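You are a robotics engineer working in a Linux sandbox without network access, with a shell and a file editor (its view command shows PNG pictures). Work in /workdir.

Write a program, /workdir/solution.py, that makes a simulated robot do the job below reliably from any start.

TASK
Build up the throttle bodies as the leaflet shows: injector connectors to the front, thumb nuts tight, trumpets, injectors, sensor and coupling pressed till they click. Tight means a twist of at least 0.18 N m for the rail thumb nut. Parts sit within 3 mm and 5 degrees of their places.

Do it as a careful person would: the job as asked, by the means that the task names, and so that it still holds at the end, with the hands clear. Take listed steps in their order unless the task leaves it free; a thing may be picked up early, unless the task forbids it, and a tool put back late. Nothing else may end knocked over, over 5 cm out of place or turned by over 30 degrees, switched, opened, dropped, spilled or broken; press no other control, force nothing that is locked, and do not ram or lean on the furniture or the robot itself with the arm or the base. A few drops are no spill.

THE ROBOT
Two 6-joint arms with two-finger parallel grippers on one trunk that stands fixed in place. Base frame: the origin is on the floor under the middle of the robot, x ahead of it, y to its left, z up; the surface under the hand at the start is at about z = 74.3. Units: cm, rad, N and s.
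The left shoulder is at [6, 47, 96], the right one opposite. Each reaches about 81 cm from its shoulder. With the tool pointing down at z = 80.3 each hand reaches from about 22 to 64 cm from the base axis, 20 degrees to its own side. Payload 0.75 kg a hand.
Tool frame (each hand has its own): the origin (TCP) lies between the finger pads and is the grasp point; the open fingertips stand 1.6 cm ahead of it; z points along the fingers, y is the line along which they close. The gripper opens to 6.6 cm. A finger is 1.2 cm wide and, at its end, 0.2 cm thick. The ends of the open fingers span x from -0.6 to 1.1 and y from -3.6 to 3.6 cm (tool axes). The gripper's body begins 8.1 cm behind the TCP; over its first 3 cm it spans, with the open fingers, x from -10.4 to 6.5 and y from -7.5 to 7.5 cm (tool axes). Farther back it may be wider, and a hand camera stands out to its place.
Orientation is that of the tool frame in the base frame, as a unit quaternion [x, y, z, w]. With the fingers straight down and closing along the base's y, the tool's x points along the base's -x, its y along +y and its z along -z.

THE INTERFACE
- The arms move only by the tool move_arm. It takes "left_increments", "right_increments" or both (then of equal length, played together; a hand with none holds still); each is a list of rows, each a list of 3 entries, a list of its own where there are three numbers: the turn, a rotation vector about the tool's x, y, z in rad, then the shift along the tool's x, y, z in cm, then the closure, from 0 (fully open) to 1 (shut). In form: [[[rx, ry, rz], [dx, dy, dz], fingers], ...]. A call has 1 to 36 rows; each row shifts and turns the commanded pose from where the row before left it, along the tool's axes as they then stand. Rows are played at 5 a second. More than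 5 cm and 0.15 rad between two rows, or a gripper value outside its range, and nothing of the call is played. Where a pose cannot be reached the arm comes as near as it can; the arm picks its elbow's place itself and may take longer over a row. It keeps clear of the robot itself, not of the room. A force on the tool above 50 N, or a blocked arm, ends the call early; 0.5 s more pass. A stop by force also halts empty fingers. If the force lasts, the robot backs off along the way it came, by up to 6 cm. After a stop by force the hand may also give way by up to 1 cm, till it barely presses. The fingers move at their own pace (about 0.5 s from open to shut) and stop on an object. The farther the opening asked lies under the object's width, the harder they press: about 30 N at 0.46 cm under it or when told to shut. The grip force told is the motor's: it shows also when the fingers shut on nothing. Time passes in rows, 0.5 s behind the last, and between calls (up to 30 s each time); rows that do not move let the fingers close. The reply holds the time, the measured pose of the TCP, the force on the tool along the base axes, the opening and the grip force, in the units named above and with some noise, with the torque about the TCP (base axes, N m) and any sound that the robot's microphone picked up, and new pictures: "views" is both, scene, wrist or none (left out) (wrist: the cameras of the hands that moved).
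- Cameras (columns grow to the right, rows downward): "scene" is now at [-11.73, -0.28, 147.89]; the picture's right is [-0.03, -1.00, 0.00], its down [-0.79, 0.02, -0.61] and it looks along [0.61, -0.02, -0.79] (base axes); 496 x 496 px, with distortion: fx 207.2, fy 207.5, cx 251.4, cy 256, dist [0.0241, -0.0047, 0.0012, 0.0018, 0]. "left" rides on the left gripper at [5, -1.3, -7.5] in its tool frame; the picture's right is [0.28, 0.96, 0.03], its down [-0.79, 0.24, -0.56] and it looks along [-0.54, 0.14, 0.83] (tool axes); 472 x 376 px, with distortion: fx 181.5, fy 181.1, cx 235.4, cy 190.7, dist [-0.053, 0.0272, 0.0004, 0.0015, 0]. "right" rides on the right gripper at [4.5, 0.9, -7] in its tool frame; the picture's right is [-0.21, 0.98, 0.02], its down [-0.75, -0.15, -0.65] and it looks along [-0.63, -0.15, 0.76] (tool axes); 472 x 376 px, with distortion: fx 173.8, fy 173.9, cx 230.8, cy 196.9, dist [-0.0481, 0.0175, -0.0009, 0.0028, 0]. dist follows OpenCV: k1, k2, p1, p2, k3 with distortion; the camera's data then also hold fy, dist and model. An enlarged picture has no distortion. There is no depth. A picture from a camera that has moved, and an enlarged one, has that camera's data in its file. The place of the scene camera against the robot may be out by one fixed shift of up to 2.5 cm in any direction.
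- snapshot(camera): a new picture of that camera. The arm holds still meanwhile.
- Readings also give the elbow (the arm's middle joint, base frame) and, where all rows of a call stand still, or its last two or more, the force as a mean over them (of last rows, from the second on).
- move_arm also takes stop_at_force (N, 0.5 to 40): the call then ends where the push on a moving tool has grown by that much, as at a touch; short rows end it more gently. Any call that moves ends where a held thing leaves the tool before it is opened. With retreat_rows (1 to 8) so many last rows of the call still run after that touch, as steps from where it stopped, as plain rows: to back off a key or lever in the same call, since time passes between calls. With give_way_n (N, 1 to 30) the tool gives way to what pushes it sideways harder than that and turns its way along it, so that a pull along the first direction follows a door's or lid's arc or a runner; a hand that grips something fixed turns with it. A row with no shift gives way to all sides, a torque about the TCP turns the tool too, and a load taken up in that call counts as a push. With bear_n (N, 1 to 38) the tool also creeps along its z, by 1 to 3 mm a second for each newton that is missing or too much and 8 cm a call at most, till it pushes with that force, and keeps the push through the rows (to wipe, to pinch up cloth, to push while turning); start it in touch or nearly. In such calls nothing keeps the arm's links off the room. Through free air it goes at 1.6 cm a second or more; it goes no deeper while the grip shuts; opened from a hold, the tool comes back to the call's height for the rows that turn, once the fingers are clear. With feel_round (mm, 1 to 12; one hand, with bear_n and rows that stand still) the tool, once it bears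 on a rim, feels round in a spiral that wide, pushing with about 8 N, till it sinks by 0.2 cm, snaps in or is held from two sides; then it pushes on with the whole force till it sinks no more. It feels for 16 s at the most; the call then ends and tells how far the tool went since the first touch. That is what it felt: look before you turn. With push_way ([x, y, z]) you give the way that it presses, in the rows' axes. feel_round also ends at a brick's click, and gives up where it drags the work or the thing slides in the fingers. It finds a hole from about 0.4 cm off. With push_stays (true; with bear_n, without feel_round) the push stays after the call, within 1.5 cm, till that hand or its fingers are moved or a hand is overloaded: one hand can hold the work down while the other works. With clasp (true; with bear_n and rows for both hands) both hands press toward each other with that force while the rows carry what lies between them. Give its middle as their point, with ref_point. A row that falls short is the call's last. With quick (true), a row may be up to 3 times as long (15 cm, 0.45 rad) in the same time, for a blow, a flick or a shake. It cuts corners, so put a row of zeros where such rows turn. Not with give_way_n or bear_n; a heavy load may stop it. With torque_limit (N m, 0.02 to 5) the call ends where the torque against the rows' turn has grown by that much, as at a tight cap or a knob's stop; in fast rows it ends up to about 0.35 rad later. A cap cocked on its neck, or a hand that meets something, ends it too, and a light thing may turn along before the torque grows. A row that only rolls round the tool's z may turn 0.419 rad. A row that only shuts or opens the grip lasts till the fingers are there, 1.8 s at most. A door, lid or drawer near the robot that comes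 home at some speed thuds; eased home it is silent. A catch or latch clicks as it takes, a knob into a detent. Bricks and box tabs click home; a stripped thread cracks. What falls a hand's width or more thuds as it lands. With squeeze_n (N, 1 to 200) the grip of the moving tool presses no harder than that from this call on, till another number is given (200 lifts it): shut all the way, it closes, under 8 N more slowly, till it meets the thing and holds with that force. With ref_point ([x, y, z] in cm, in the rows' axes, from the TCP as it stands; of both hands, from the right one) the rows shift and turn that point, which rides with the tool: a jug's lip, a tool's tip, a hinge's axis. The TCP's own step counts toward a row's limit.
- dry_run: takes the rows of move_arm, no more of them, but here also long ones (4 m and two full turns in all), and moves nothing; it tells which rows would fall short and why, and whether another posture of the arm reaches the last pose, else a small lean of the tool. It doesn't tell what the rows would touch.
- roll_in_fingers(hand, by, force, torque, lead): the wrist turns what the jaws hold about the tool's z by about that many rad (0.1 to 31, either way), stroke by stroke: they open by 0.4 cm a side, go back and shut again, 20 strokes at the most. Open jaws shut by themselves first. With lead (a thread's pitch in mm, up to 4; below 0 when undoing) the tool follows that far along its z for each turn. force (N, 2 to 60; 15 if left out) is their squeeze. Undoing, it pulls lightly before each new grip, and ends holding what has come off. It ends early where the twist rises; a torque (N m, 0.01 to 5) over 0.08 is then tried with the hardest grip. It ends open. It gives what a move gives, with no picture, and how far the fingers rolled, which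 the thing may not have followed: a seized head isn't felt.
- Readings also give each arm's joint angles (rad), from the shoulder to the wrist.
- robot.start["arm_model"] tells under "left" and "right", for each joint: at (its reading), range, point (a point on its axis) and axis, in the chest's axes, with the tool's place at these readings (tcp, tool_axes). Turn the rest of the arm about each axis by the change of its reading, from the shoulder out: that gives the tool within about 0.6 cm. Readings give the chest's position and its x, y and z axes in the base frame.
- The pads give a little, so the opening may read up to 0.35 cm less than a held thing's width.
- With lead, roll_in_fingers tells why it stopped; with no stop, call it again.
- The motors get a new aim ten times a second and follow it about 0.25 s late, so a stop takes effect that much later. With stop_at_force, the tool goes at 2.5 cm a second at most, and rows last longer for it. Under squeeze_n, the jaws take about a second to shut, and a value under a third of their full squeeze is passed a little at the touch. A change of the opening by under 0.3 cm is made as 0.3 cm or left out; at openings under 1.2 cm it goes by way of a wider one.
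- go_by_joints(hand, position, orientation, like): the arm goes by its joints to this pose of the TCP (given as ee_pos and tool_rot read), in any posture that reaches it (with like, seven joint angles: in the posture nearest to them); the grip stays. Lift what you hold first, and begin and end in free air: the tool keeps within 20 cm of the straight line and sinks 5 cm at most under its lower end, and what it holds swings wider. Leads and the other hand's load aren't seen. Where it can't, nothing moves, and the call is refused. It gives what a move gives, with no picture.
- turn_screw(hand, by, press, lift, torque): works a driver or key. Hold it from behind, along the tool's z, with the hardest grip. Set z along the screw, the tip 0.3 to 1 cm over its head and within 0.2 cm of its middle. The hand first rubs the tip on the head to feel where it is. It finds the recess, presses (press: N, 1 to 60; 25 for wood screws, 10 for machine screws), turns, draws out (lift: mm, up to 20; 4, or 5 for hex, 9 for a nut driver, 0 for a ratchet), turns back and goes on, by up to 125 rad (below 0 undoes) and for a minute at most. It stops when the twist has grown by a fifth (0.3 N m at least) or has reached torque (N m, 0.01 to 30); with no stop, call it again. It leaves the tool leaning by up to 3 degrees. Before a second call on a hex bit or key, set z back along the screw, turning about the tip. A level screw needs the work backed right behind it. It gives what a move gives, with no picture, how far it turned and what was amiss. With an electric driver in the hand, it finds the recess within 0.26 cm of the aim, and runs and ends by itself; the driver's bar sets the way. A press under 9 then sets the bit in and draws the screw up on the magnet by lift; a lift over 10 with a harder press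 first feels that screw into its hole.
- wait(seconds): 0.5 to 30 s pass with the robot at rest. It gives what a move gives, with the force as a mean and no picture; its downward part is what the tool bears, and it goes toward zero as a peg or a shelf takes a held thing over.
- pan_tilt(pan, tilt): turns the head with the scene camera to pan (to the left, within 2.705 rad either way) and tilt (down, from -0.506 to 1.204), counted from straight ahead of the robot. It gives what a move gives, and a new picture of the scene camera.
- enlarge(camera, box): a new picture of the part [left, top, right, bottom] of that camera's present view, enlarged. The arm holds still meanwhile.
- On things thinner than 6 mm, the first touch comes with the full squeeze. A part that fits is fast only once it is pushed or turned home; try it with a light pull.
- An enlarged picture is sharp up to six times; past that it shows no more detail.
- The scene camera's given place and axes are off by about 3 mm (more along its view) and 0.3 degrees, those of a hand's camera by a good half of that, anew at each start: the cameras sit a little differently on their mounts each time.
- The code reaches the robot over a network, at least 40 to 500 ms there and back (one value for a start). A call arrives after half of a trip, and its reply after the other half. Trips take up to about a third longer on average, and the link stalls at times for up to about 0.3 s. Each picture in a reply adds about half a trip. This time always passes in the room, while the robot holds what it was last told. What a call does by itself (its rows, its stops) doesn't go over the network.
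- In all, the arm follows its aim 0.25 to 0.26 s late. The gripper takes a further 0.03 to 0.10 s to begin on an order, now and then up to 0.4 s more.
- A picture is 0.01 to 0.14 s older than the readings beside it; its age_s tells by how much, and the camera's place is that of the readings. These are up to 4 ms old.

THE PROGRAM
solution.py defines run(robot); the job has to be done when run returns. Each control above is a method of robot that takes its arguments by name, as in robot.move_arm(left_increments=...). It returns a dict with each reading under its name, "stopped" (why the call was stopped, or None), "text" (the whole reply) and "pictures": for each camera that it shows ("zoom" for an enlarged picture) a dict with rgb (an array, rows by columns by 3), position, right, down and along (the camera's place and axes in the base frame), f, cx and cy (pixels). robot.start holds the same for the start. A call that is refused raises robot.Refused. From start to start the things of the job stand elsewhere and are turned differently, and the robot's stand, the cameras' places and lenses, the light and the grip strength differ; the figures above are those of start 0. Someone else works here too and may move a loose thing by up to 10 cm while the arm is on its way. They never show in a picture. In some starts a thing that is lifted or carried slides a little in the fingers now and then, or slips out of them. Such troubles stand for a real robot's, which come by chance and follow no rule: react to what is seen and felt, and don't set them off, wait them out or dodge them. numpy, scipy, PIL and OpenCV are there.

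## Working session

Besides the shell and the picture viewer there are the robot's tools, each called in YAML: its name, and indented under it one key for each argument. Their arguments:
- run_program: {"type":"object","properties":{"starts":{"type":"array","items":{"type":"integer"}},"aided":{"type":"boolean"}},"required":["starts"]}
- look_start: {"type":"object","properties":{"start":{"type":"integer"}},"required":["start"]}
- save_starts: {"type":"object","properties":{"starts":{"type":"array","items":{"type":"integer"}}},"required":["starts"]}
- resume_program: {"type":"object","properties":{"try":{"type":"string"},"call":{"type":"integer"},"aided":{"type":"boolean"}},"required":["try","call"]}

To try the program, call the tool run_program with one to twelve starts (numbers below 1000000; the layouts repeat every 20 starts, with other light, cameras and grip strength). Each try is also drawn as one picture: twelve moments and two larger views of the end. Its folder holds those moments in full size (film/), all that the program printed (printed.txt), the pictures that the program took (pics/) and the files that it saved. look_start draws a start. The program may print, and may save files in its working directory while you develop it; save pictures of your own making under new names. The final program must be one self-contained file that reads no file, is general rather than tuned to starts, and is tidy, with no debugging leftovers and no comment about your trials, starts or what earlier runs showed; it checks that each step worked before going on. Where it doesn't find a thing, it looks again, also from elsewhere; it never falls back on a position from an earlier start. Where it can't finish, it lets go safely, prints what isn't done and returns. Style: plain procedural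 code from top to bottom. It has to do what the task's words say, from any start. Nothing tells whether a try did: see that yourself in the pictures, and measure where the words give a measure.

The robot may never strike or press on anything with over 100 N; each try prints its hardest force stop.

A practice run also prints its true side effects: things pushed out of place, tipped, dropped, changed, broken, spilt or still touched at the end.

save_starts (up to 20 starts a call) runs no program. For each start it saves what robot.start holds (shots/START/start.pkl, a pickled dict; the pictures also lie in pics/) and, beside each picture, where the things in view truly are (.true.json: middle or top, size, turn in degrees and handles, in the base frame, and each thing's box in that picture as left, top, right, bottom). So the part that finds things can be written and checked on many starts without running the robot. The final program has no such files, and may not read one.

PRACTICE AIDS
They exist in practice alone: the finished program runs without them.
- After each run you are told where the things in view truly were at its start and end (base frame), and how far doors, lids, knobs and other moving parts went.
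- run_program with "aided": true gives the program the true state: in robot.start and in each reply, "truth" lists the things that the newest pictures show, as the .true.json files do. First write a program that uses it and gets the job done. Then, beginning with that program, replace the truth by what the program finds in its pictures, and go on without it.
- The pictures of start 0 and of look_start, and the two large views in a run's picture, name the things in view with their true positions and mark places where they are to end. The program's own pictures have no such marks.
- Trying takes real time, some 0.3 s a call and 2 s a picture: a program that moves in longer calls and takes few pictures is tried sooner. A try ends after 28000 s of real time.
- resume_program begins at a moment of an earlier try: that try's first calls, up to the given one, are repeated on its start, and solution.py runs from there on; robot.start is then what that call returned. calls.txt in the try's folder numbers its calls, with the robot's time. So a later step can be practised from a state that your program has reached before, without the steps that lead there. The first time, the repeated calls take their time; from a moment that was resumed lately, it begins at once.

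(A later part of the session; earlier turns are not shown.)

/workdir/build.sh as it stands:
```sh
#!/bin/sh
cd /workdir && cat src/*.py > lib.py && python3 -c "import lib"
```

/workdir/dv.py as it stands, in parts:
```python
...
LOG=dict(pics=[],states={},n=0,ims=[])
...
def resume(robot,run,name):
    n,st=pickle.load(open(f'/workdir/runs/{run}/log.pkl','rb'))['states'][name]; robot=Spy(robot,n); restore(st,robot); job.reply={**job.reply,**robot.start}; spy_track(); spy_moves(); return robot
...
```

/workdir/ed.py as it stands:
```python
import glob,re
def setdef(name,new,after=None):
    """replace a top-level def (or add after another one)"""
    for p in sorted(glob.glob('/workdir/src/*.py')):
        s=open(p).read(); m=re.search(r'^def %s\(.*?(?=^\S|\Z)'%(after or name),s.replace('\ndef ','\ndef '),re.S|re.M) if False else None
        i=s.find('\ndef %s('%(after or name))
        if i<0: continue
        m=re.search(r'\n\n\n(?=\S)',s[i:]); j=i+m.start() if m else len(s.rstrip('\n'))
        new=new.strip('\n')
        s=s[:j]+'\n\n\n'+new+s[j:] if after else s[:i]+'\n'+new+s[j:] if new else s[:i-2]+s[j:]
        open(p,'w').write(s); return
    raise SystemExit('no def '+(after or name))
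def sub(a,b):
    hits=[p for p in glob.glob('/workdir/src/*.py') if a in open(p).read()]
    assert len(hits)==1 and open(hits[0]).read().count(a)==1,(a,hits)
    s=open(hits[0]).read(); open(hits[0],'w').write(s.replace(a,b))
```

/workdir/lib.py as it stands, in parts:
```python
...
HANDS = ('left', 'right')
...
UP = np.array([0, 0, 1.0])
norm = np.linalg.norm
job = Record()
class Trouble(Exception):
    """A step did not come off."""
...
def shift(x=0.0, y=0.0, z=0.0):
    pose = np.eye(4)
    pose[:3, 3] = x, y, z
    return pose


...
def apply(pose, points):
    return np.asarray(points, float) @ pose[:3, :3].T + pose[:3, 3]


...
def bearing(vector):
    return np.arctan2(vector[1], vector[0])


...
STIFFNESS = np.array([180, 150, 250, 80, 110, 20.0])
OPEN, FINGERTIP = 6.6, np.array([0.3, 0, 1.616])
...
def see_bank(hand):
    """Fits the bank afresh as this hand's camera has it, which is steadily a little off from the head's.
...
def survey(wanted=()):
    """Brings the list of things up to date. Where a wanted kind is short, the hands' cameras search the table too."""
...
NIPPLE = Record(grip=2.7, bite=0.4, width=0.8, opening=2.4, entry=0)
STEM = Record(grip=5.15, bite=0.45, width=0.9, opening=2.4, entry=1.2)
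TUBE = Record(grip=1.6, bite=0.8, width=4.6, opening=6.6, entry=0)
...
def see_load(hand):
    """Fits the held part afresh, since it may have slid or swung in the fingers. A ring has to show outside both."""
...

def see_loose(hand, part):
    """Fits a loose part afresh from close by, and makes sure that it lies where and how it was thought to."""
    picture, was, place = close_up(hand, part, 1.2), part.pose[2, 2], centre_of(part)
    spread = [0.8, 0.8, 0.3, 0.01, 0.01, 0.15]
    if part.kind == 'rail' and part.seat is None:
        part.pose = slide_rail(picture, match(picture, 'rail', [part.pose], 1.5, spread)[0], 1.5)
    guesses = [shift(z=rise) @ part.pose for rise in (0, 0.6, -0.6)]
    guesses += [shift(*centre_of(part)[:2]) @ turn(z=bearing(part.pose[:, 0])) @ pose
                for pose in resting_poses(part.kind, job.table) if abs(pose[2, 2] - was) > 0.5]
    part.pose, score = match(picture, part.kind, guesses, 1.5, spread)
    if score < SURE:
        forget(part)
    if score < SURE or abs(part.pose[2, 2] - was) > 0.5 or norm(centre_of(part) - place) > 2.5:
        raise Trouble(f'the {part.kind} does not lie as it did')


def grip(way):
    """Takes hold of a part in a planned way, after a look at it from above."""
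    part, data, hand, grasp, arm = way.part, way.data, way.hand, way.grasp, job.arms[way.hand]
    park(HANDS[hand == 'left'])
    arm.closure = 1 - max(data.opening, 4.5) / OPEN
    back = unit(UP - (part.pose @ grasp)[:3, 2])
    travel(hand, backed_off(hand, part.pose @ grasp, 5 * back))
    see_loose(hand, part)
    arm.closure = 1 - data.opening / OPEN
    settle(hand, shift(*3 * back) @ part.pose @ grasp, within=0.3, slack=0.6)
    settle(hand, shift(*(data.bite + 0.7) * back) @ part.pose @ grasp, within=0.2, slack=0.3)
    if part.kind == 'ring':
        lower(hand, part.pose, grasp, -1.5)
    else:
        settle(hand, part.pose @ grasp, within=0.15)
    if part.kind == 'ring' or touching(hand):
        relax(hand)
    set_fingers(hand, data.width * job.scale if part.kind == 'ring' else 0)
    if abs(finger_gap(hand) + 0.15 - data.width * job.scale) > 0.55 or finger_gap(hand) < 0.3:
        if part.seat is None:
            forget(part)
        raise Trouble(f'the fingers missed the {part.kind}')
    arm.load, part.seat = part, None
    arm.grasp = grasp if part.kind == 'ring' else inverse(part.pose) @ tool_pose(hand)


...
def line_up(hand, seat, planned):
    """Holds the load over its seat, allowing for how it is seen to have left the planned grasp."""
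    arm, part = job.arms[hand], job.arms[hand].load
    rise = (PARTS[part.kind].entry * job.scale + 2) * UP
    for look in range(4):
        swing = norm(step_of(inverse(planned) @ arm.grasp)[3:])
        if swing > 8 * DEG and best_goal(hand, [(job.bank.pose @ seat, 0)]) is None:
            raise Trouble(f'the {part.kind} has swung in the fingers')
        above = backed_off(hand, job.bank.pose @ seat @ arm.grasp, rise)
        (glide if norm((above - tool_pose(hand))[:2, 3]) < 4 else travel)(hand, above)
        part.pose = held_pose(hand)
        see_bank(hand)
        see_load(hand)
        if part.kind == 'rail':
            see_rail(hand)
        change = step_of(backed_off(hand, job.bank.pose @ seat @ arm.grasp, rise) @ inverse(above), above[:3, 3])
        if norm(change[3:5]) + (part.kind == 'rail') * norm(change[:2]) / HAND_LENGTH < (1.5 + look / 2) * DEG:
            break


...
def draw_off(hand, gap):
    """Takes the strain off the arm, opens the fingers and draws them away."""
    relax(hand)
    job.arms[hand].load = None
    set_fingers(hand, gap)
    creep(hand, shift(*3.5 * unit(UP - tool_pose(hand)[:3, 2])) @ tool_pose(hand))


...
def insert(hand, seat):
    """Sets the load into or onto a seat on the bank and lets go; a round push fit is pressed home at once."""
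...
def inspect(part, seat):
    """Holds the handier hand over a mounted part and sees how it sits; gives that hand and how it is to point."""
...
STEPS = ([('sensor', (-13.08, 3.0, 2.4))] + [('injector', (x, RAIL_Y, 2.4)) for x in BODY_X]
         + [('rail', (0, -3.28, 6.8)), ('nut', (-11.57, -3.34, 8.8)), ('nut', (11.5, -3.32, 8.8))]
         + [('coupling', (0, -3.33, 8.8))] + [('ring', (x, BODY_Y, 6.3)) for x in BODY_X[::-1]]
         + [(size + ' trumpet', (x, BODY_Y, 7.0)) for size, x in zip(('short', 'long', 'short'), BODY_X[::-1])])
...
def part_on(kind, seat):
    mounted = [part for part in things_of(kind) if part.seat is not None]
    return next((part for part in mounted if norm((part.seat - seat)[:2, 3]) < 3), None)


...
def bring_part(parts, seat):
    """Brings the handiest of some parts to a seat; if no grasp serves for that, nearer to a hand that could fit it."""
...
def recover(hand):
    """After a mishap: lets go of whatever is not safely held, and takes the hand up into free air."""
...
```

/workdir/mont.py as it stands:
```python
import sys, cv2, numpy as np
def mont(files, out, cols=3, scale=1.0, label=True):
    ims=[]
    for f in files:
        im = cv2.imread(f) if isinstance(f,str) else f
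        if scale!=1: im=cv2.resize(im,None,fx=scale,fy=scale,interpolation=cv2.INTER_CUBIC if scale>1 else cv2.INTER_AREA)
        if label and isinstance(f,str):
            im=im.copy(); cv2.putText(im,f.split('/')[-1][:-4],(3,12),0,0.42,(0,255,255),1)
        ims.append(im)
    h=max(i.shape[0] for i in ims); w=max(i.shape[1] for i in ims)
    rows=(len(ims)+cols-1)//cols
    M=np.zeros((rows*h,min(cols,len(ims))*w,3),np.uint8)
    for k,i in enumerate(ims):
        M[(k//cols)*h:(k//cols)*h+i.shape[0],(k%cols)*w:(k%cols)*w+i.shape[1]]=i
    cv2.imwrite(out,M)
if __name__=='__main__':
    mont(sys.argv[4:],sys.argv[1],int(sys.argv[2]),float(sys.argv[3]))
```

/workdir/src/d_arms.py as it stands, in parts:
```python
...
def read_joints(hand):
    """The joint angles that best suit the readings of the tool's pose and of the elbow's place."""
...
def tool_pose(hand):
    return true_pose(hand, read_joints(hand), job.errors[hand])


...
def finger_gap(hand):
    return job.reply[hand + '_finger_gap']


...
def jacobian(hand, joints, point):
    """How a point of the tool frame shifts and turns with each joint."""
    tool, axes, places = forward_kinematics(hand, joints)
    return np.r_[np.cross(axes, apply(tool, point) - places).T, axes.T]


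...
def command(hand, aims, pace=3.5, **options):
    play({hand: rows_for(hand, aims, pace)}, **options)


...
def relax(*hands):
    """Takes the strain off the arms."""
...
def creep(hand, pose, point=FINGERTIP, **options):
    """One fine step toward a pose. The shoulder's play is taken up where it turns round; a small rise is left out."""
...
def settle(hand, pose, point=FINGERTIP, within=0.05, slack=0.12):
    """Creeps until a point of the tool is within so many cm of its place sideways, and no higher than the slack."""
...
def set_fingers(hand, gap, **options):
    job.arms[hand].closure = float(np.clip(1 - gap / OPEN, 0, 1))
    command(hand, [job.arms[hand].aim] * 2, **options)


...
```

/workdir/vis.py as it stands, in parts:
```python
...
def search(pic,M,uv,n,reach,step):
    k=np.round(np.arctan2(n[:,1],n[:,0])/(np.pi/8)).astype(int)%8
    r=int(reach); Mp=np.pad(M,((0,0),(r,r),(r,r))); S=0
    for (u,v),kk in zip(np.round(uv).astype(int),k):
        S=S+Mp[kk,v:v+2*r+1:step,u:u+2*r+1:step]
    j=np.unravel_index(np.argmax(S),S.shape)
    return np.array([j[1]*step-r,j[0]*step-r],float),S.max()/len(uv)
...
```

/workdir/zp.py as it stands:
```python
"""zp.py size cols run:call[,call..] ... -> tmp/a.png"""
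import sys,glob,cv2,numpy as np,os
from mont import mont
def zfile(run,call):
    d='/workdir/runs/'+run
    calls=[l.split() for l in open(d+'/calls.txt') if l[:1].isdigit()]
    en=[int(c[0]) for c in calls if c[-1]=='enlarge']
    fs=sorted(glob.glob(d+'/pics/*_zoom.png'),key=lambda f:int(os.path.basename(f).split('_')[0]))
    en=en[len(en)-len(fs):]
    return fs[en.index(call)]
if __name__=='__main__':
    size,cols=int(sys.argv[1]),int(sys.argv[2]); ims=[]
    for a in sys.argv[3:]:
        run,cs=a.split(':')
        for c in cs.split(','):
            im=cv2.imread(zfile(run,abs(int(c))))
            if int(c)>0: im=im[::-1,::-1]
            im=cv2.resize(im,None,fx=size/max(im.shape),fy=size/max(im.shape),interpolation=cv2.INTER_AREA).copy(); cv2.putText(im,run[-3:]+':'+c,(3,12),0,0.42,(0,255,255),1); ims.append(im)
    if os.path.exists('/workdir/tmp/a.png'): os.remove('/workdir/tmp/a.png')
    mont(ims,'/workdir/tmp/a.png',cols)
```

View /workdir/tmp/a.png

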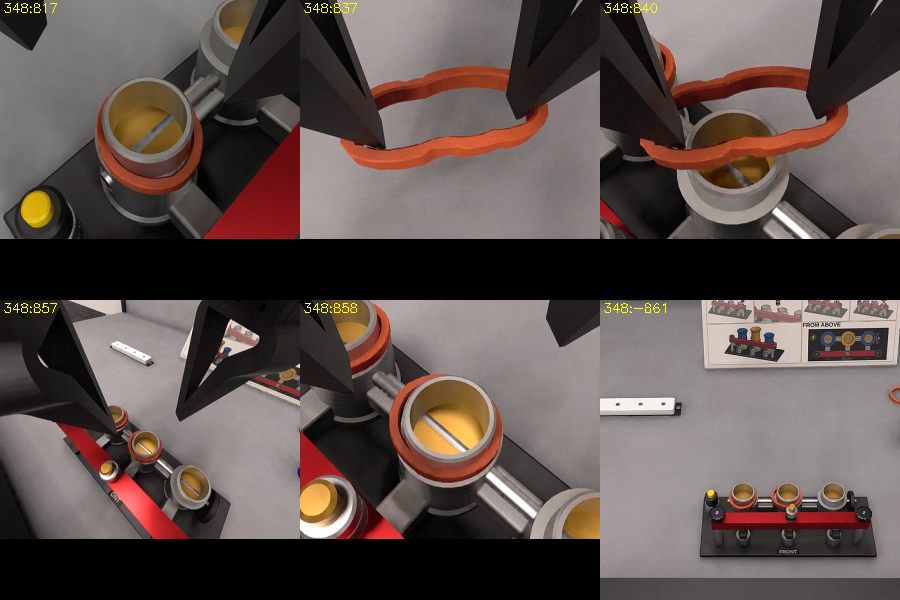

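```bash
cd /workdir && rm -f tmp/a.png; python3 zp.py 300 4 063_start348:916,947,973,1008,-1031,1053,1075,-1094; awk '/MARK 10$/,/MARK 11$/' runs/063_start348/trace.txt | grep -v "settle>creep\|EVENT\|lower>creep\|see_bank" | awk '{k=$3; if (k==p && k ~ /press/) {l=$0; next} if (l) print l; l=""; print; p=k}' | cut -c1-140 | head -50
```

```text
899 MARK 10
901 t1592 survey>park>travel r - p[52.    4.63 26.52] tilt[0.  0.9] yaw-111.0 F[ 1 -1  4] gap5.46 g0.0 T0.02 
904 SEE bank_in s bank [ 0.64 -0.02 -0.   -0.03  0.   -0.17] q 0.71
905 t1598 pick>grip>travel r - p[24.71 18.44  7.73] tilt[-4.   7.4] yaw-60.8 F[2 1 3] gap6.55 g0.1 T0.01 
906 SEE see_loose r short trumpet [-0.31  0.01 -0.01 -0.35  0.68 -0.18] q 0.88
912 t1607 pick>grip>set_fingers r - p[24.58 18.74  2.3 ] tilt[-4.   7.1] yaw-60.8 F[-4 -2  2] gap4.93 g31.1 T0.0 
913 t1609 bring_part>pick>creep r short trumpet p[24.65 18.49  2.29] tilt[-0.5  0.4] yaw90.0 F[ 1  0 -6] gap4.93 g31.3 T-0.04 
914 SEE see_load r short trumpet [-0.03 -0.08  0.14  0.01 -0.38  0.22] q 0.8
915 t1616 insert>line_up>travel r short trumpet p[-7.08  2.11  9.45] tilt[ 0.6 -0.8] yaw119.5 F[1 3 2] gap4.93 g30.7 T-0.02 
917 SEE see_load r short trumpet [-0.02  0.01 -0.03  0.39  0.05 -0.28] q 0.78
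932 t1635 insert>dab>relax r short trumpet p[-7.17  2.15  6.64] tilt[ 0.5 -0.3] yaw119.7 F[-1 -3 -1] gap4.93 g30.5 T0.02 
933 SEE see_load r short trumpet [-0.03 -0.03  0.07 -0.59  0.29  0.07] q 0.7
934 t1637 bring_part>insert>press r short trumpet p[-7.11  2.14  6.77] tilt[-0.4 -0.1] yaw119.8 F[ -6 -10  -1] gap4.93 g30.1 T-0.01 
939 t1643 bring_part>insert>press r short trumpet p[-6.9   2.08  5.91] tilt[-1.   0.6] yaw119.8 F[ 1  2 -2] gap4.68 g30.1 T0.0 
940 t1644 insert>draw_off>relax r short trumpet p[-6.97  2.17  5.89] tilt[-0.7  0.4] yaw119.5 F[-1  1 -2] gap4.68 g29.6 T-0.01 
941 t1646 insert>draw_off>set_fingers r - p[-7.2   2.34  8.02] tilt[-6.9  4.1] yaw-31.0 F[0 1 0] gap6.58 g0.0 T-0.02 
942 t1648 insert>draw_off>creep r - p[-6.8   2.14 11.03] tilt[-6.9  4.3] yaw-31.0 F[ 0  0 -5] gap6.58 g0.0 T-0.01 
944 t1659 hover>park>travel r - p[52.09  4.65 26.25] tilt[-0.4  0.7] yaw-111.0 F[1 0 4] gap6.58 g0.1 T0.01 
946 t1668 inspect>hover>travel l - p[-7.02  1.81 14.69] tilt[1.4 2.2] yaw-150.1 F[ 0 -2  4] gap5.46 g0.0 T0.04 
948 SEE inspect l short trumpet [-0.02  0.09 -1.16  1.11  0.01 -0.47] q 0.66
948 SITS short trumpet [-7.14  2.06  6.99] [0.1 0.6] 119.3
957 t1681 push_home>bear_on_bell>relax l - p[-6.95  2.04 10.33] tilt[1.5 2.2] yaw-150.4 F[0 0 3] gap3.95 g0.0 T0.02 
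958 t1682 mount>push_home>press l - p[-6.95  2.05 10.32] tilt[1.5 2.3] yaw-150.5 F[ 2 -5  5] gap3.95 g0.0 T0.01 
968 t1694 mount>push_home>press l - p[-6.96  2.01 10.34] tilt[1.5 2.5] yaw-150.8 F[ 2 -4  4] gap3.95 g0.0 T0.01 
969 t1695 push_home>draw_off>relax l - p[-6.94  2.06 10.36] tilt[1.5 2.7] yaw-151.0 F[ 3 -8  4] gap3.95 g0.1 T0.07 
970 t1697 push_home>draw_off>set_fingers l - p[-6.95  2.07 10.36] tilt[1.3 3.2] yaw-151.1 F[ 4 -7  1] gap3.16 g0.1 T0.01 
971 t1699 push_home>draw_off>creep l - p[-7.14  1.92 13.5 ] tilt[2.3 3.9] yaw-151.1 F[ 2 -1 -4] gap3.16 g0.0 T-0.01 
972 t1701 inspect>hover>travel l - p[-7.23  1.88 14.62] tilt[2.  2.7] yaw-150.6 F[ 0 -1  3] gap5.46 g0.1 T-0.01 
974 SEE inspect l short trumpet [ 0.01  0.11 -1.17 -0.19  0.06  0.1 ] q 0.69
974 SITS short trumpet [-7.11  2.09  6.98] [-0.   0.7] 119.4
983 t1714 push_home>bear_on_bell>relax l - p[-7.13  2.32 10.27] tilt[0.7 2.1] yaw-150.9 F[ 3 -6  3] gap3.92 g0.0 T0.03 
993 t1726 push_home>bear_on_bell>relax l - p[-6.93  2.09 10.36] tilt[0.4 1.9] yaw-150.7 F[-3  4 -2] gap3.95 g0.4 T0.01 
994 t1727 mount>push_home>press l - p[-6.93  2.09 10.36] tilt[0.4 1.9] yaw-150.7 F[-3  4  0] gap3.95 g0.2 T-0.01 
1003 t1738 mount>push_home>press l - p[-6.87  2.   10.26] tilt[0.7 1.7] yaw-150.9 F[-1  1  5] gap3.95 g0.1 T-0.01 
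1004 t1739 push_home>draw_off>relax l - p[-6.86  2.04 10.3 ] tilt[0.6 1.8] yaw-151.2 F[ 1 -4  5] gap3.95 g0.0 T0.05 
1005 t1740 push_home>draw_off>set_fingers l - p[-6.76  1.99 10.41] tilt[0.8 2.2] yaw-151.3 F[-1  1  1] gap3.16 g0.1 T0.02 
1006 t1742 push_home>draw_off>creep l - p[-6.93  1.99 13.59] tilt[1.5 3.2] yaw-151.2 F[ 2 -2 -4] gap3.16 g0.1 T-0.02 
1007 t1745 inspect>hover>travel l - p[-7.32  1.92 14.85] tilt[2.  2.6] yaw-150.5 F[ 0 -2  3] gap5.46 g0.1 T0.01 
1009 SEE inspect l short trumpet [ 0.01  0.09 -1.14 -0.04  0.15  0.03] q 0.69
1009 SITS short trumpet [-7.1   2.08  7.01] [-0.1  0.8] 119.5
1017 t1757 push_home>bear_on_bell>relax l - p[-7.08  2.06 10.33] tilt[0.5 1.3] yaw-150.6 F[ 3 -6  5] gap3.95 g0.0 T-0.02 
1018 t1758 mount>push_home>press l - p[-7.08  2.03 10.32] tilt[0.4 1.6] yaw-150.7 F[ 2 -2  6] gap3.95 g0.0 T0.03 
1025 t1766 mount>push_home>press l - p[-7.19  2.06  9.92] tilt[-0.4  1.5] yaw-151.2 F[-4  7 -7] gap3.7 g0.0 T-0.07 
1026 t1767 push_home>draw_off>relax l - p[-7.19  2.07  9.93] tilt[-0.7  1.8] yaw-151.5 F[-3  4 -1] gap3.7 g0.0 T0.03 
1027 t1769 push_home>draw_off>set_fingers l - p[-7.25  2.05  9.92] tilt[-0.9  1.7] yaw-151.9 F[-4  6 -3] gap3.25 g0.3 T-0.06 
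1028 t1771 push_home>draw_off>creep l - p[-7.68  1.67  9.96] tilt[-2.1  1.3] yaw-151.6 F[ 13 -24 -11] gap3.25 g0.3 T0.06 
1028 MARK 11
```

View /workdir/tmp/a.png

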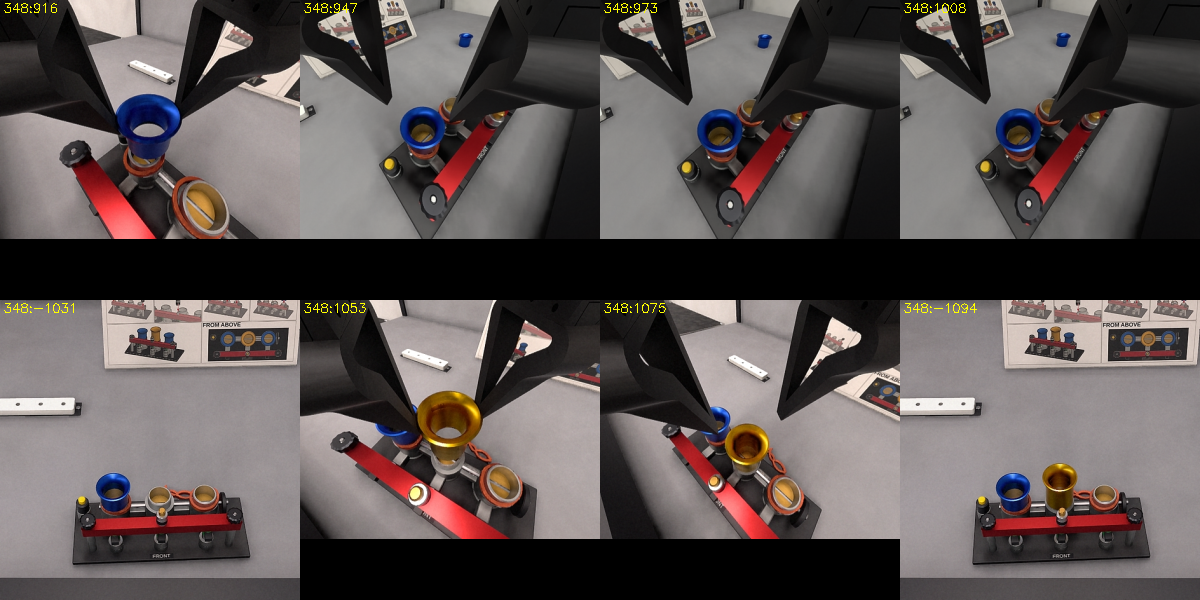

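```bash
cd /workdir && awk '$1>=1019 && $1<=1031 || $1>=965 && $1<=967 || $1>=935 && $1<=939' runs/063_start348/trace.txt | cut -c1-170; cat > t105.py <<'E'
import glob,re,sys
for f in sorted(glob.glob(f'runs/{sys.argv[1]}_*/trace.txt')):
    out=[]; cur=None
    for l in open(f):
        if 'MARK' in l and out and out[-1]!='|': out.append('|')
        if '>press ' in l:
            F=[int(x) for x in re.search(r'F\[(.*?)\]',l)[1].split()]; w=l.split()
            if cur is None: cur=[w[2].split('>')[1][0]+w[3],0,'']
            cur[1]=max(cur[1],F[2]); cur[2]+='*'*bool(re.search('snap|click',l))
        elif cur and 'EVENT' not in l: out.append('%s%d%s'%tuple(cur)); cur=None
        if re.search('snap|pop',l) and 'EVENT' not in l and '>press' not in l: out.append('!'+l.split()[2].split('>',1)[1])
    print(f[14:17],*out)
E
python3 t105.py 063
```

```text
935 t1638 bring_part>insert>press r short trumpet p[-7.13  2.1   6.68] tilt[-0.4  0.1] yaw119.8 F[-5 -9  4] gap4.93 g30.4 T0.02 
936 t1639 bring_part>insert>press r short trumpet p[-7.1   2.11  6.65] tilt[-0.4  0. ] yaw119.8 F[-4 -6  8] gap4.9 g30.1 T0.0 
937 t1640 bring_part>insert>press r short trumpet p[-7.06  2.07  6.26] tilt[-0.6  0.3] yaw119.8 F[ 0  0 10] gap4.82 g26.9 T0.04 
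938 t1642 bring_part>insert>press r short trumpet p[-6.89  2.09  5.81] tilt[-1.1  0.5] yaw119.7 F[ 0 -1 12] gap4.68 g30.3 T0.0 
939 t1643 bring_part>insert>press r short trumpet p[-6.9   2.08  5.91] tilt[-1.   0.6] yaw119.8 F[ 1  2 -2] gap4.68 g30.1 T0.0 
965 t1690 mount>push_home>press l - p[-6.88  1.88 10.15] tilt[1.4 2.4] yaw-150.6 F[ 0 -2 32] gap3.86 g0.0 T-0.05 
966 t1692 mount>push_home>press l - p[-6.85  1.85 10.13] tilt[1.5 2.3] yaw-150.6 F[-1 -1 32] gap3.86 g0.1 T-0.03 
967 t1693 mount>push_home>press l - p[-6.83  1.83 10.11] tilt[1.6 2.3] yaw-150.6 F[ 0 -4 39] gap3.84 g0.1 T-0.14 
1019 t1759 mount>push_home>press l - p[-7.12  2.01 10.32] tilt[0.2 1.6] yaw-150.7 F[-3  4  7] gap3.95 g0.0 T-0.01 
1020 t1760 mount>push_home>press l - p[-7.13  2.02 10.31] tilt[0.2 1.6] yaw-150.7 F[-2  2  9] gap3.95 g0.1 T0.03 
1021 t1761 mount>push_home>press l - p[-7.17  2.03 10.24] tilt[0.2 1.6] yaw-150.8 F[ 2 -4 14] gap3.95 g0.1 T0.0 
1022 t1763 mount>push_home>press l - p[-7.25  1.98 10.21] tilt[0.1 1.1] yaw-150.8 F[-4  5 17] gap3.92 g0.0 T0.01 
1023 t1764 mount>push_home>press l - p[-7.23  1.99 10.2 ] tilt[-0.1  1.2] yaw-150.8 F[-5  7 21] gap3.92 g0.0 T-0.03 
1024 EVENT move_arm {'heard': 'snap'} 
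1024 t1765 mount>push_home>press l - p[-7.09  2.19  9.9 ] tilt[0.  1.4] yaw-150.8 F[ 1 -3 26] gap3.67 g0.1 T-0.05 snap
1025 t1766 mount>push_home>press l - p[-7.19  2.06  9.92] tilt[-0.4  1.5] yaw-151.2 F[-4  7 -7] gap3.7 g0.0 T-0.07 
1026 t1767 push_home>draw_off>relax l - p[-7.19  2.07  9.93] tilt[-0.7  1.8] yaw-151.5 F[-3  4 -1] gap3.7 g0.0 T0.03 
1027 t1769 push_home>draw_off>set_fingers l - p[-7.25  2.05  9.92] tilt[-0.9  1.7] yaw-151.9 F[-4  6 -3] gap3.25 g0.3 T-0.06 
1028 t1771 push_home>draw_off>creep l - p[-7.68  1.67  9.96] tilt[-2.1  1.3] yaw-151.6 F[ 13 -24 -11] gap3.25 g0.3 T0.06 
1028 MARK 11
1029 EVENT move_arm {'heard': 'thud'} 
1030 t1782 survey>park>travel l - p[-64.72   6.09  26.29] tilt[0.2 1.9] yaw-70.9 F[0 0 3] gap3.25 g0.1 T0.01 
314 il28* | pr19* | pr17* | pl17* | il23* | ir13 pl20* | ir23 pr29* | ir23 pr37 pr43 pr37 pr31* |
315 il9* | pr14* | pr11* | pl13* | il30* | ir17* | ir24* | ir22* |
317 il36 pl27* | pr20* | pr18* | pr21* | il17 pr27* | ir18 pl4 ir11 pl29* | ir17 pr37 pr31* | ir19 pr39 pr41 pr26* |
340 !lower>creep | pr22* | pr15* | pl21* | il18 pr28* | ir13 pl33* | ir13 pr28* | ir13 pr29* |
341 il18* | pr25* | pr21* | pr23* | il27* | ir31* | ir35* | ir23* |
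342 il28* | pr6* !draw_off>relax pr4* | pr8* | pl5* | il23* | ir21* | ir20* | ir16* |
343 il26* | pr27* | pr17* | pl22* | il20* | ir18 pl42 pl28* | ir16 pr35 pr37 pr24* | ir21 pr20* |
344 il32* | pr22* | pr9* | pl18* | il25 pr25* | ir12* | !lower>creep | !lower>creep |
345 il24* | pr13* | !grip>set_fingers | pl4* | il27* | ir15* | ir22* | ir14* |
346 il28* | pr16* | pr8* | pl20* | ir21* | ir24* | ir25* | ir26* |
347 !lower>creep | pr8* | pr16* | !push_home>set_fingers pl9 | el25 | il39 pr28* | ir21* | ir20* | ir21 pr39 pr24* |
348 il15* | pr7* | pr9* | pl4* | il17 pr29* | ir12 pl39 pl35 pl26* | ir13 pr14* | ir13 pr27* |
```

```bash
cd /workdir && python3 - <<'E'
from ed import *
setdef('press','')
setdef('grip','''
def strain(hand, depth, most):
    """Pushes straight down, harder and harder, until something clicks or the hand has sunk by the depth.

    With a depth below zero it pulls up until something pops off.
    """
    rest, start = job.arms[hand].aim, tool_pose(hand)[2, 3]
    give = np.sign(depth) * jacobian(hand, read_joints(hand), FINGERTIP)[2] / 100 / STIFFNESS
    for force in range(3, 60, 3):
        gone = (start - tool_pose(hand)[2, 3]) / depth
        if job.fastened == (depth > 0) or norm(job.reply[hand + '_contact_force']) > most or gone > 1:
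            break
        command(hand, [rest - force * give] * 3)


def press(hand, depth, most=37):
    rest = job.arms[hand].aim
    strain(hand, depth, most)
    command(hand, [rest] * 2)
''',after='grip')
setdef('pick','''
def pick(way):
    """Grips a part, lifts it and checks that it came along. One that stays fast in its seat is let go again."""
    hand, part, seat = way.hand, way.part, way.part.seat
    grip(way)
    lifted = shift(z=4 if part.kind == 'ring' else max(2.5, way.data.entry + 1)) @ tool_pose(hand)
    if seat is not None:
        strain(hand, -1.5, 37)
        if job.fastened:
            part.seat, job.stuck = seat, True
            creep(hand, part.pose @ job.arms[hand].grasp)
            draw_off(hand, way.data.opening)
            raise Trouble(f'the {part.kind} does not come off its seat')
    creep(hand, lifted)
    see_load(hand)
''')
E
./build.sh; cat > solution.py <<'E'
import sys; sys.path.insert(0,'/workdir')
from dv import *
def run(robot):
    robot=resume(robot,'063_start345','2'); seat=shift(*np.array(STEPS[2][1])*job.scale); part=part_on('injector',seat); job.stuck=False
    def again():
        for _ in range(3):
            if job.fastened:
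                try: inspect(part,seat); bring_part([part],seat)
                except Trouble as t: print('trouble',t); survey()
        return not job.fastened
    if not again(): return
    for k,(dx,dy,h) in enumerate([(0,.4,4.68),(0,-.4,4.68),(0,0,4.1),(0,.6,4.5),(0,-.6,4.5),(0,.2,4.15)]):
        for gentle in (0,1):
            hand,axes=inspect(part,seat); spin=np.degrees(bearing(part.seat[:,0]))
            tips=shift(*apply(part.pose,h*job.scale*UP)); job.arms[hand].closure=1-2.8/OPEN; axes=axes@shift(dx,dy)
            settle(hand,shift(z=1.5)@tips@axes,within=.1,slack=.3); settle(hand,tips@axes,within=.1); t=job.reply['t']
            if gentle: set_fingers(hand,0,squeeze_n=5); a=(job.fastened,finger_gap(hand),job.reply[hand+'_gripper_force'],round(job.reply['t']-t,1))
            set_fingers(hand,0,squeeze_n=200)
            print(LOG['n'],dy,h,'spin %.0f'%spin,a if gentle else '',job.fastened,finger_gap(hand),job.reply[hand+'_gripper_force'],job.reply[hand+'_contact_force'],flush=True)
            draw_off(hand,2.4)
            if not again(): return
E
```

```text
(no output)
```

resume_program:
  try: "063_start345"
  call: 350

```text
start 345: the program crashed; ended at 648 s after 34 calls; force stops 0; side effects: tb injector1 is still touched; picture: runs/064_start345/film.png
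truly, at the start (base frame, cm): trumpet seal ring middle [61.6, -19.0, 75.1]; trumpet seal ring middle [64.2, -34.8, 75.1]; trumpet seal ring middle [26.6, -36.1, 75.1]; fuel rail middle [29.7, 32.7, 76.3], turned -99.0 degrees; short intake trumpet middle [51.1, -48.5, 76.6], turned 68.0 degrees; green injector middle [56.0, 28.0, 77.9], turned -90.0 degrees; long intake trumpet middle [53.7, -29.4, 77.7], turned 101.0 degrees; green injector middle [56.0, 23.4, 77.9], turned -90.0 degrees; short intake trumpet middle [56.7, -38.5, 76.6], turned 77.0 degrees; green injector middle [56.0, 18.9, 77.9], turned -90.0 degrees; air pressure sensor middle [56.5, 32.6, 77.3], turned -90.0 degrees; fuel coupling middle [34.1, 12.2, 76.4], turned 98.0 degrees; rail thumb nut middle [48.7, 27.9, 75.4], turned 77.0 degrees; rail thumb nut middle [38.3, 24.7, 75.4], turned 91.0 degrees; throttle body bank middle [48.7, -5.1, 79.7], turned -126.0 degrees
truly, at the end (base frame, cm): trumpet seal ring middle [61.6, -19.0, 75.1]; trumpet seal ring middle [26.6, -36.1, 75.1]; fuel rail middle [29.7, 32.7, 76.3], turned -99.0 degrees; short intake trumpet middle [51.1, -48.5, 76.6], turned 68.0 degrees; green injector middle [56.0, 28.0, 77.9], turned -90.0 degrees; green injector middle [39.0, 58.6, 97.9], turned -55.0 degrees; green injector middle [26.5, -13.1, 79.6], turned -91.0 degrees; air pressure sensor middle [33.9, 6.5, 79.0], turned -31.0 degrees; fuel coupling middle [37.3, 18.2, 76.4], turned 98.0 degrees; rail thumb nut middle [48.7, 27.9, 75.4], turned 77.0 degrees; rail thumb nut middle [38.3, 24.7, 75.4], turned 91.0 degrees; throttle body bank middle [30.5, -5.9, 79.7], turned -92.0 degrees
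trouble a move was stopped: stopped in row 3 (left hand): the arm was blocked; the commanded pose is now the measured one
Traceback (most recent call last):
  File "solution.py", line 14, in run
    hand,axes=inspect(part,seat); spin=np.degrees(bearing(part.seat[:,0]))
              ~~~~~~~^^^^^^^^^^^
  File "/workdir/lib.py", line 1623, in inspect
    raise Trouble(f'the {part.kind} is not on its seat')
lib.Trouble: the injector is not on its seat
```

```bash
cd /workdir && grep -v "see_bank" runs/064_start345/trace.txt | cut -c1-150 | head -40
```

```text
351 t581 inspect>hover>travel r - p[ 0.38 -3.27 11.05] tilt[-1.5  1.4] yaw-23.7 F[2 2 3] gap5.51 g0.1 T0.04 
353 SEE inspect r injector [  0.1    0.29  -1.56   0.41   0.68 -24.21] q 0.84
353 SITS injector [-0.11 -3.19  2.3 ] [0.6 0.6] -24.2
355 t594 grip>park>travel r - p[52.1   9.56 25.16] tilt[-0.3  0.3] yaw-108.0 F[ 1 -1  5] gap5.51 g0.1 T0.06 
357 t604 pick>grip>travel l - p[-0.46 -3.24 11.7 ] tilt[5.  6.2] yaw-129.2 F[ 1 -2  3] gap4.51 g0.0 T-0.01 
358 SEE see_loose l injector [ 0.06 -0.78 -0.14 -0.22 -0.08 -0.99] q 0.77
359 t606 grip>settle>creep l - p[ 0.51 -3.24  9.31] tilt[6.4 6.2] yaw-129.6 F[1 0 3] gap2.4 g0.0 T0.04 
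360 t608 grip>settle>creep l - p[ 0.5  -3.39  7.39] tilt[5.7 5.7] yaw-130.6 F[-2  8  2] gap2.4 g0.1 T0.02 
361 t609 grip>settle>creep l - p[ 0.85 -3.23  7.45] tilt[6.7 6.2] yaw-130.4 F[  4 -12  -2] gap2.4 g0.0 T0.01 
362 t610 grip>settle>creep l - p[ 0.74 -2.97  7.69] tilt[6.5 6.7] yaw-130.0 F[  4 -10  -3] gap2.4 g0.0 T-0.02 
363 t612 grip>settle>creep l - p[ 0.62 -3.06  6.48] tilt[5.9 6.5] yaw-130.0 F[0 3 2] gap2.4 g0.0 T0.0 
364 t613 pick>grip>set_fingers l - p[ 0.61 -3.1   6.4 ] tilt[5.8 6.3] yaw-130.1 F[-4  9  1] gap0.73 g33.2 T-0.05 
365 t614 bring_part>pick>strain l injector p[ 0.68 -3.1   2.15] tilt[0.4 0.5] yaw-25.2 F[-2  6 -2] gap0.73 g32.5 T0.01 
366 t615 bring_part>pick>strain l injector p[ 0.69 -3.1   2.15] tilt[0.4 0.5] yaw-25.2 F[ 1 -5 -1] gap0.73 g32.9 T0.03 
367 t616 bring_part>pick>strain l injector p[ 0.69 -3.1   2.16] tilt[0.4 0.5] yaw-25.2 F[ 0 -2 -4] gap0.73 g32.9 T0.02 
368 t618 bring_part>pick>strain l injector p[ 0.69 -3.09  2.16] tilt[0.4 0.5] yaw-25.3 F[ 0 -2 -4] gap0.73 g32.5 T0.03 
369 t619 bring_part>pick>strain l injector p[ 0.69 -3.09  2.16] tilt[0.4 0.5] yaw-25.3 F[ 0 -3 -8] gap0.73 g33.0 T0.05 
370 t620 bring_part>pick>strain l injector p[ 0.69 -3.08  2.19] tilt[0.4 0.5] yaw-25.3 F[  0  -3 -13] gap0.73 g32.6 T0.05 
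371 t621 bring_part>pick>strain l injector p[ 0.7  -3.07  2.2 ] tilt[0.4 0.5] yaw-25.3 F[  3  -8 -12] gap0.73 g32.7 T0.05 
372 t622 bring_part>pick>strain l injector p[ 0.72 -3.06  2.21] tilt[0.2 0.3] yaw-25.3 F[  0  -1 -13] gap0.73 g33.1 T0.05 
373 t624 bring_part>pick>strain l injector p[ 0.81 -2.88  2.47] tilt[0.1 0.4] yaw-25.2 F[  0   0 -16] gap0.73 g32.8 T-0.01 
374 t625 bring_part>pick>strain l injector p[ 0.86 -2.87  2.48] tilt[0.  0.3] yaw-25.2 F[  4  -9 -14] gap0.73 g33.3 T0.05 
375 EVENT move_arm {'stops so far': 1, 'stopped in row 3 (left hand)': 'the arm was blocked; the commanded pose is now the measured one'} stopped in r
375 t626 bring_part>pick>strain l injector p[ 1.03 -2.84  2.6 ] tilt[-0.2  0.5] yaw-24.9 F[  2  -4 -18] gap0.73 g33.2 T0.09 
376 EVENT move_arm {'heard': 'pop', 'stops so far': 1} 
377 EVENT move_arm {'stops so far': 1} 
377 t638 survey>park>travel l injector p[-63.75   4.76  20.77] tilt[-4.6  7.6] yaw36.6 F[1 0 4] gap0.7 g32.9 T0.01 
380 SEE bank_in s bank [ 0.29 -0.31  0.01 -0.03 -0.   -0.  ] q 0.7
381 EVENT move_arm {'stops so far': 1} 
382 EVENT move_arm {'stops so far': 1} 
382 t648 inspect>hover>travel r - p[ 0.18 -3.19 11.48] tilt[-1.3  1.4] yaw-23.8 F[2 1 2] gap5.51 g0.0 T0.01 
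384 SEE inspect r injector [ 0.15 -1.18 -0.29  0.    0.    0.  ] q 0.0
384 SITS injector [ 1.18 -3.03  3.57] [-4.5  7.5] 36.2
```

```bash
cd /workdir && python3 - <<'E'
from ed import *
sub("""    see_loose(hand, part)
    arm.closure""","""    if part.seat is None:
        see_loose(hand, part)
    else:
        see_bank(hand)
    arm.closure""")
sub("if part.kind == 'rail' and part.seat is None:\n        part.pose = slide","if part.kind == 'rail':\n        part.pose = slide")
E
./build.sh; cat > solution.py <<'E'
import sys; sys.path.insert(0,'/workdir')
from dv import *
def pick(way):
    hand, part, seat = way.hand, way.part, way.part.seat
    grip(way); start=tool_pose(hand)
    for rise in (3,4.5,6):
        if job.fastened:
            relax(hand); rest=job.arms[hand].aim
            give = jacobian(hand, read_joints(hand), FINGERTIP)[2] / STIFFNESS; give/=jacobian(hand, read_joints(hand), FINGERTIP)[2]@give
            try: command(hand,[rest+rise*give]*2,4.8)
            except Trouble as t: print('   ',str(t)[:80])
            print('   jerk',hand,rise,job.fastened,(tool_pose(hand)-start)[:3,3],job.reply[hand+'_contact_force'],flush=True)
            if job.fastened: command(hand,[rest]*2,1)
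    if job.fastened:
        part.seat=seat; draw_off(hand,2.4); raise Trouble('stuck')
    creep(hand,shift(z=2.5)@start); see_load(hand)
lib.pick=pick
def run(robot):
    robot=resume(robot,'063_start345','2'); seat=shift(*np.array(STEPS[2][1])*job.scale); part=part_on('injector',seat); job.stuck=False
    def again():
        for _ in range(2):
            if job.fastened:
                try: inspect(part,seat); bring_part([part],seat)
                except Trouble as t: print('trouble',t); survey()
        return not job.fastened
    if not again(): return
    for k,(dx,dy,h) in enumerate([(0,.4,4.68),(0,-.4,4.68),(0,0,4.1),(0,.6,4.5),(0,-.6,4.5),(0,.2,4.15)]):
        for gentle in (0,1):
            hand,axes=inspect(part,seat); spin=np.degrees(bearing(part.seat[:,0]))
            tips=shift(*apply(part.pose,h*job.scale*UP)); job.arms[hand].closure=1-2.8/OPEN; axes=axes@shift(dx,dy)
            settle(hand,shift(z=1.5)@tips@axes,within=.1,slack=.3); settle(hand,tips@axes,within=.1); t=job.reply['t']
            if gentle: set_fingers(hand,0,squeeze_n=5); a=(job.fastened,finger_gap(hand),job.reply[hand+'_gripper_force'],round(job.reply['t']-t,1))
            set_fingers(hand,0,squeeze_n=200)
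            print(LOG['n'],dy,h,'spin %.0f'%spin,a if gentle else '',job.fastened,finger_gap(hand),job.reply[hand+'_gripper_force'],job.reply[hand+'_contact_force'],flush=True)
            draw_off(hand,2.4)
            if not again(): return
E
```

```text
(no output)
```

resume_program:
  try: "063_start345"
  call: 350

```text
start 345: the program crashed; ended at 598 s after 11 calls; force stops 0; side effects: tb injector1 is still touched; picture: runs/065_start345/film.png
truly, at the start (base frame, cm): trumpet seal ring middle [61.6, -19.0, 75.1]; trumpet seal ring middle [64.2, -34.8, 75.1]; trumpet seal ring middle [26.6, -36.1, 75.1]; fuel rail middle [29.7, 32.7, 76.3], turned -99.0 degrees; short intake trumpet middle [51.1, -48.5, 76.6], turned 68.0 degrees; green injector middle [56.0, 28.0, 77.9], turned -90.0 degrees; long intake trumpet middle [53.7, -29.4, 77.7], turned 101.0 degrees; green injector middle [56.0, 23.4, 77.9], turned -90.0 degrees; short intake trumpet middle [56.7, -38.5, 76.6], turned 77.0 degrees; green injector middle [56.0, 18.9, 77.9], turned -90.0 degrees; air pressure sensor middle [56.5, 32.6, 77.3], turned -90.0 degrees; fuel coupling middle [34.1, 12.2, 76.4], turned 98.0 degrees; rail thumb nut middle [48.7, 27.9, 75.4], turned 77.0 degrees; rail thumb nut middle [38.3, 24.7, 75.4], turned 91.0 degrees; throttle body bank middle [48.7, -5.1, 79.7], turned -126.0 degrees
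truly, at the end (base frame, cm): trumpet seal ring middle [61.6, -19.0, 75.1]; trumpet seal ring middle [64.2, -34.8, 75.1]; trumpet seal ring middle [26.6, -36.1, 75.1]; fuel rail middle [29.7, 32.7, 76.3], turned -99.0 degrees; green injector middle [56.0, 28.0, 77.9], turned -90.0 degrees; long intake trumpet middle [53.7, -29.4, 77.7], turned 101.0 degrees; green injector middle [25.1, -6.0, 82.3], turned -122.0 degrees; green injector middle [23.9, -13.4, 82.4], turned -98.0 degrees; air pressure sensor middle [33.0, 5.3, 79.6], turned -39.0 degrees; fuel coupling middle [37.3, 18.2, 76.4], turned 98.0 degrees; rail thumb nut middle [48.7, 27.9, 75.4], turned 77.0 degrees; rail thumb nut middle [38.3, 24.7, 75.4], turned 91.0 degrees; throttle body bank middle [28.6, -6.8, 81.2], turned -99.0 degrees
trouble the fingers missed the injector
Traceback (most recent call last):
  File "solution.py", line 23, in again
    try: inspect(part,seat); bring_part([part],seat)
                             ~~~~~~~~~~^^^^^^^^^^^^^
  File "/workdir/lib.py", line 1939, in bring_part
    pick(best)
    ~~~~^^^^^^
  File "solution.py", line 5, in pick
    grip(way); start=tool_pose(hand)
    ~~~~^^^^^
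  File "/workdir/lib.py", line 1429, in grip
    raise Trouble(f'the fingers missed the {part.kind}')
lib.Trouble: the fingers missed the injector

During handling of the above exception, another exception occurred:

Traceback (most recent call last):
  File "solution.py", line 26, in run
    if not again(): return
           ~~~~~^^
  File "solution.py", line 24, in again
    except Trouble as t: print('trouble',t); survey()
                                             ~~~~~~^^
  File "/workdir/lib.py", line 1108, in survey
    park(hand)
    ~~~~^^^^^^
  File "/workdir/lib.py", line 1215, in park
    travel(hand, rest_pose(hand))
    ~~~~~~^^^^^^^^^^^^^^^^^^^^^^^
  File "/workdir/lib.py", line 1208, in travel
    follow(hand, np.clip(rise[1:] + list(across) + fall[::-1], LOWEST - 0.1, HIGHEST + 0.02), pace=4.5)
    ~~~~~~^^^^^^^^^^^^^^^^^^^^^^^^^^^^^^^^^^^^^^^^^^^^^^^^^^^^^^^^^^^^^^^^^^^^^^^^^^^^^^^^^^^^^^^^^^^^^
  File "/workdir/lib.py", line 672, in follow
    command(hand, aims + aims[-1:], pace, **options)
    ~~~~~~~^^^^^^^^^^^^^^^^^^^^^^^^^^^^^^^^^^^^^^^^^
  File "/workdir/lib.py", line 646, in command
    play({hand: rows_for(hand, aims, pace)}, **options)
    ~~~~^^^^^^^^^^^^^^^^^^^^^^^^^^^^^^^^^^^^^^^^^^^^^^^
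  File "/workdir/dv.py", line 70, in p
    try: p0(rows,**k)
         ~~^^^^^^^^^^
  File "/workdir/lib.py", line 642, in play
    raise Trouble(f"a move was stopped: {job.reply['stopped'] or 'out of reach'}")
lib.Trouble: a move was stopped: stopped in row 7 (right hand): the arm was blocked; the commanded pose is now the measured one
```

```bash
cd /workdir && cat runs/065_start345/trace.txt | awk '{k=$1 $3} k!=p; {p=k}' | cut -c1-150 | head -16; cat > t106.py <<'E'
import glob,re,sys
for f in sorted(glob.glob(f'runs/{sys.argv[1]}_*/trace.txt')):
    out=[]; on=False; prev=''
    for l in open(f):
        on=on and 'MARK 3' not in l or 'MARK 0' in l
        if on and 'SITS' in l: S=[float(x) for x in re.search(r'\[(.*?)\]',l)[1].split()]; sat=int(l.split()[0])
        if on and re.search('(push_home|grip)>set_fingers',l) and 'S' in vars() and int(l.split()[0])-sat in range(20):
            g=lambda l:[float(x) for x in re.search(r'p\[(.*?)\]',l)[1].split()]
            a,b=g(prev),g(l)
            if abs(a[0]-S[0])<2: out.append('%s z%.2f>%.2f m%.2f F%s%s |'%(l.split()[3],a[2]-S[2],b[2]-S[2],((a[0]-b[0])**2+(a[1]-b[1])**2)**.5,','.join(re.search(r'F\[(.*?)\]',prev)[1].split()),' SNAP'*('snap' in l)))
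        if ' p[' in l: prev=l
    print(f[14:17],*out); sat=-99
E
python3 t106.py 063
```

```text
351 t581 inspect>hover>travel r - p[ 0.36 -3.27 11.12] tilt[-1.6  1.3] yaw-23.6 F[1 2 2] gap5.51 g0.0 T0.04 
352 SEE see_bank r bank [ 0.02 -0.    0.02 -0.06 -0.08  0.01] q 0.65
353 SEE inspect r injector [  0.12   0.32  -1.66   0.26   0.67 -24.73] q 0.84
353 SITS injector [-0.13 -3.17  2.2 ] [0.5 0.6] -24.7
354 t587 bring_part>grip>travel r - p[ 0.22 -3.11 11.51] tilt[-2.1  0.1] yaw-100.4 F[2 1 2] gap4.51 g0.0 T0.02 
355 SEE see_bank r bank [-0.08 -0.13  0.01  0.13  0.02  0.  ] q 0.54
356 t590 grip>settle>creep r - p[ 0.17 -3.18  9.41] tilt[-0.7 -0.4] yaw-100.0 F[-3 -5  2] gap2.43 g0.1 T0.04 
357 t592 grip>settle>creep r - p[-0.05 -3.22  7.8 ] tilt[-0.4 -0.7] yaw-99.8 F[-2 -4  2] gap2.43 g0.1 T-0.02 
358 t593 grip>settle>creep r - p[-0.35 -3.02  6.79] tilt[-0.7 -0.2] yaw-99.6 F[1 2 3] gap2.43 g0.1 T-0.01 
359 t594 grip>settle>creep r - p[-0.09 -3.23  6.43] tilt[-0.2 -1. ] yaw-99.2 F[-1 -2  1] gap2.43 g0.0 T0.04 
360 t596 bring_part>grip>set_fingers r - p[-0.12 -3.24  6.44] tilt[-0.3 -1.1] yaw-99.4 F[0 0 1] gap1.38 g32.8 T0.03 
361 EVENT move_arm {'stops so far': 1, 'stopped in row 7 (right hand)': 'the arm was blocked; the commanded pose is now the measured one'} stopped in 
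361 t598 survey>park>travel r - p[ 0.75 -4.46  9.27] tilt[ 5.4 -4.4] yaw-100.1 F[-6  2  8] gap0.76 g33.0 T-0.17 
314 r z4.54>4.52 m0.02 F0,0,3 | r z4.47>4.47 m0.01 F0,2,2 | r z4.53>4.53 m0.00 F-5,-9,0 | l z4.52>4.52 m0.01 F-2,0,2 |
315 r z4.43>4.42 m0.04 F0,-2,2 | r z4.22>4.21 m0.02 F-2,-2,1 | l z4.42>4.42 m0.02 F1,-1,3 |
317 r z4.49>4.47 m0.11 F0,-1,3 | r z4.57>4.53 m0.11 F0,0,3 | r z4.37>4.33 m0.05 F-3,-6,1 |
340 r z4.52>4.49 m0.02 F0,-1,3 | r z4.40>4.41 m0.03 F2,4,-4 | l z4.40>4.39 m0.03 F0,-1,2 |
341 r z4.62>4.58 m0.03 F1,1,3 | r z4.34>4.35 m0.12 F0,1,2 | r z4.48>4.48 m0.02 F-1,-4,1 |
342 r z4.62>4.62 m0.04 F0,0,3 | r z4.57>4.56 m0.03 F-2,-2,2 | r z4.44>4.39 m0.08 F-3,-5,1 | l z4.57>4.47 m0.04 F1,-2,3 |
343 r z4.53>4.53 m0.08 F-2,-1,2 | r z4.39>4.39 m0.04 F-1,-2,2 | l z4.20>4.25 m0.04 F2,-4,-3 |
344 r z4.47>4.42 m0.11 F0,0,2 | r z4.37>4.41 m0.04 F0,-1,-6 | l z4.40>4.40 m0.00 F-2,4,2 |
345 r z4.24>4.23 m0.01 F-1,-1,2 | r z4.43>4.40 m0.12 F0,1,2 SNAP | l z4.10>4.13 m0.03 F4,-6,-3 |
346 r z4.04>4.04 m0.01 F-2,-1,2 | r z4.28>4.20 m0.03 F1,2,3 | r z3.81>3.78 m0.05 F-3,-7,1 | l z4.09>4.09 m0.00 F-4,9,0 |
347 r z4.26>4.27 m0.04 F0,0,2 | r z4.38>4.28 m0.08 F1,1,3 | r z4.46>4.43 m0.11 F-1,-3,2 | l z4.27>4.39 m0.09 F-4,8,1 SNAP |
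348 r z4.44>4.43 m0.01 F1,3,3 | r z4.27>4.26 m0.04 F-2,-4,2 | l z4.20>4.23 m0.06 F-1,2,-5 |
```

```bash
cd /workdir && python3 - <<'E'
from ed import *
sub("STEM = Record(grip=5.15, bite=0.45, width=0.9,","STEM = Record(grip=5.15, bite=0.45, width=1.25,")
s=open('solution.py').read()
s=s.replace("print('trouble',t); survey()","print('trouble',t); [recover(h) for h in HANDS]; survey()")
s=s.replace("[(0,.4,4.68),(0,-.4,4.68),(0,0,4.1),(0,.6,4.5),(0,-.6,4.5),(0,.2,4.15)]","[(0,.4,4.8),(0,-.4,4.8),(0,0,4.3),(0,.3,4.35),(0,-.3,4.35),(0,.2,4.25),(0,-.2,4.25),(0,0,4.2)]")
s=s.replace("for gentle in (0,1):","for gentle in (1,1):").replace("squeeze_n=5","squeeze_n=4")
open('solution.py','w').write(s)
E
./build.sh
```

```text
(no output)
```

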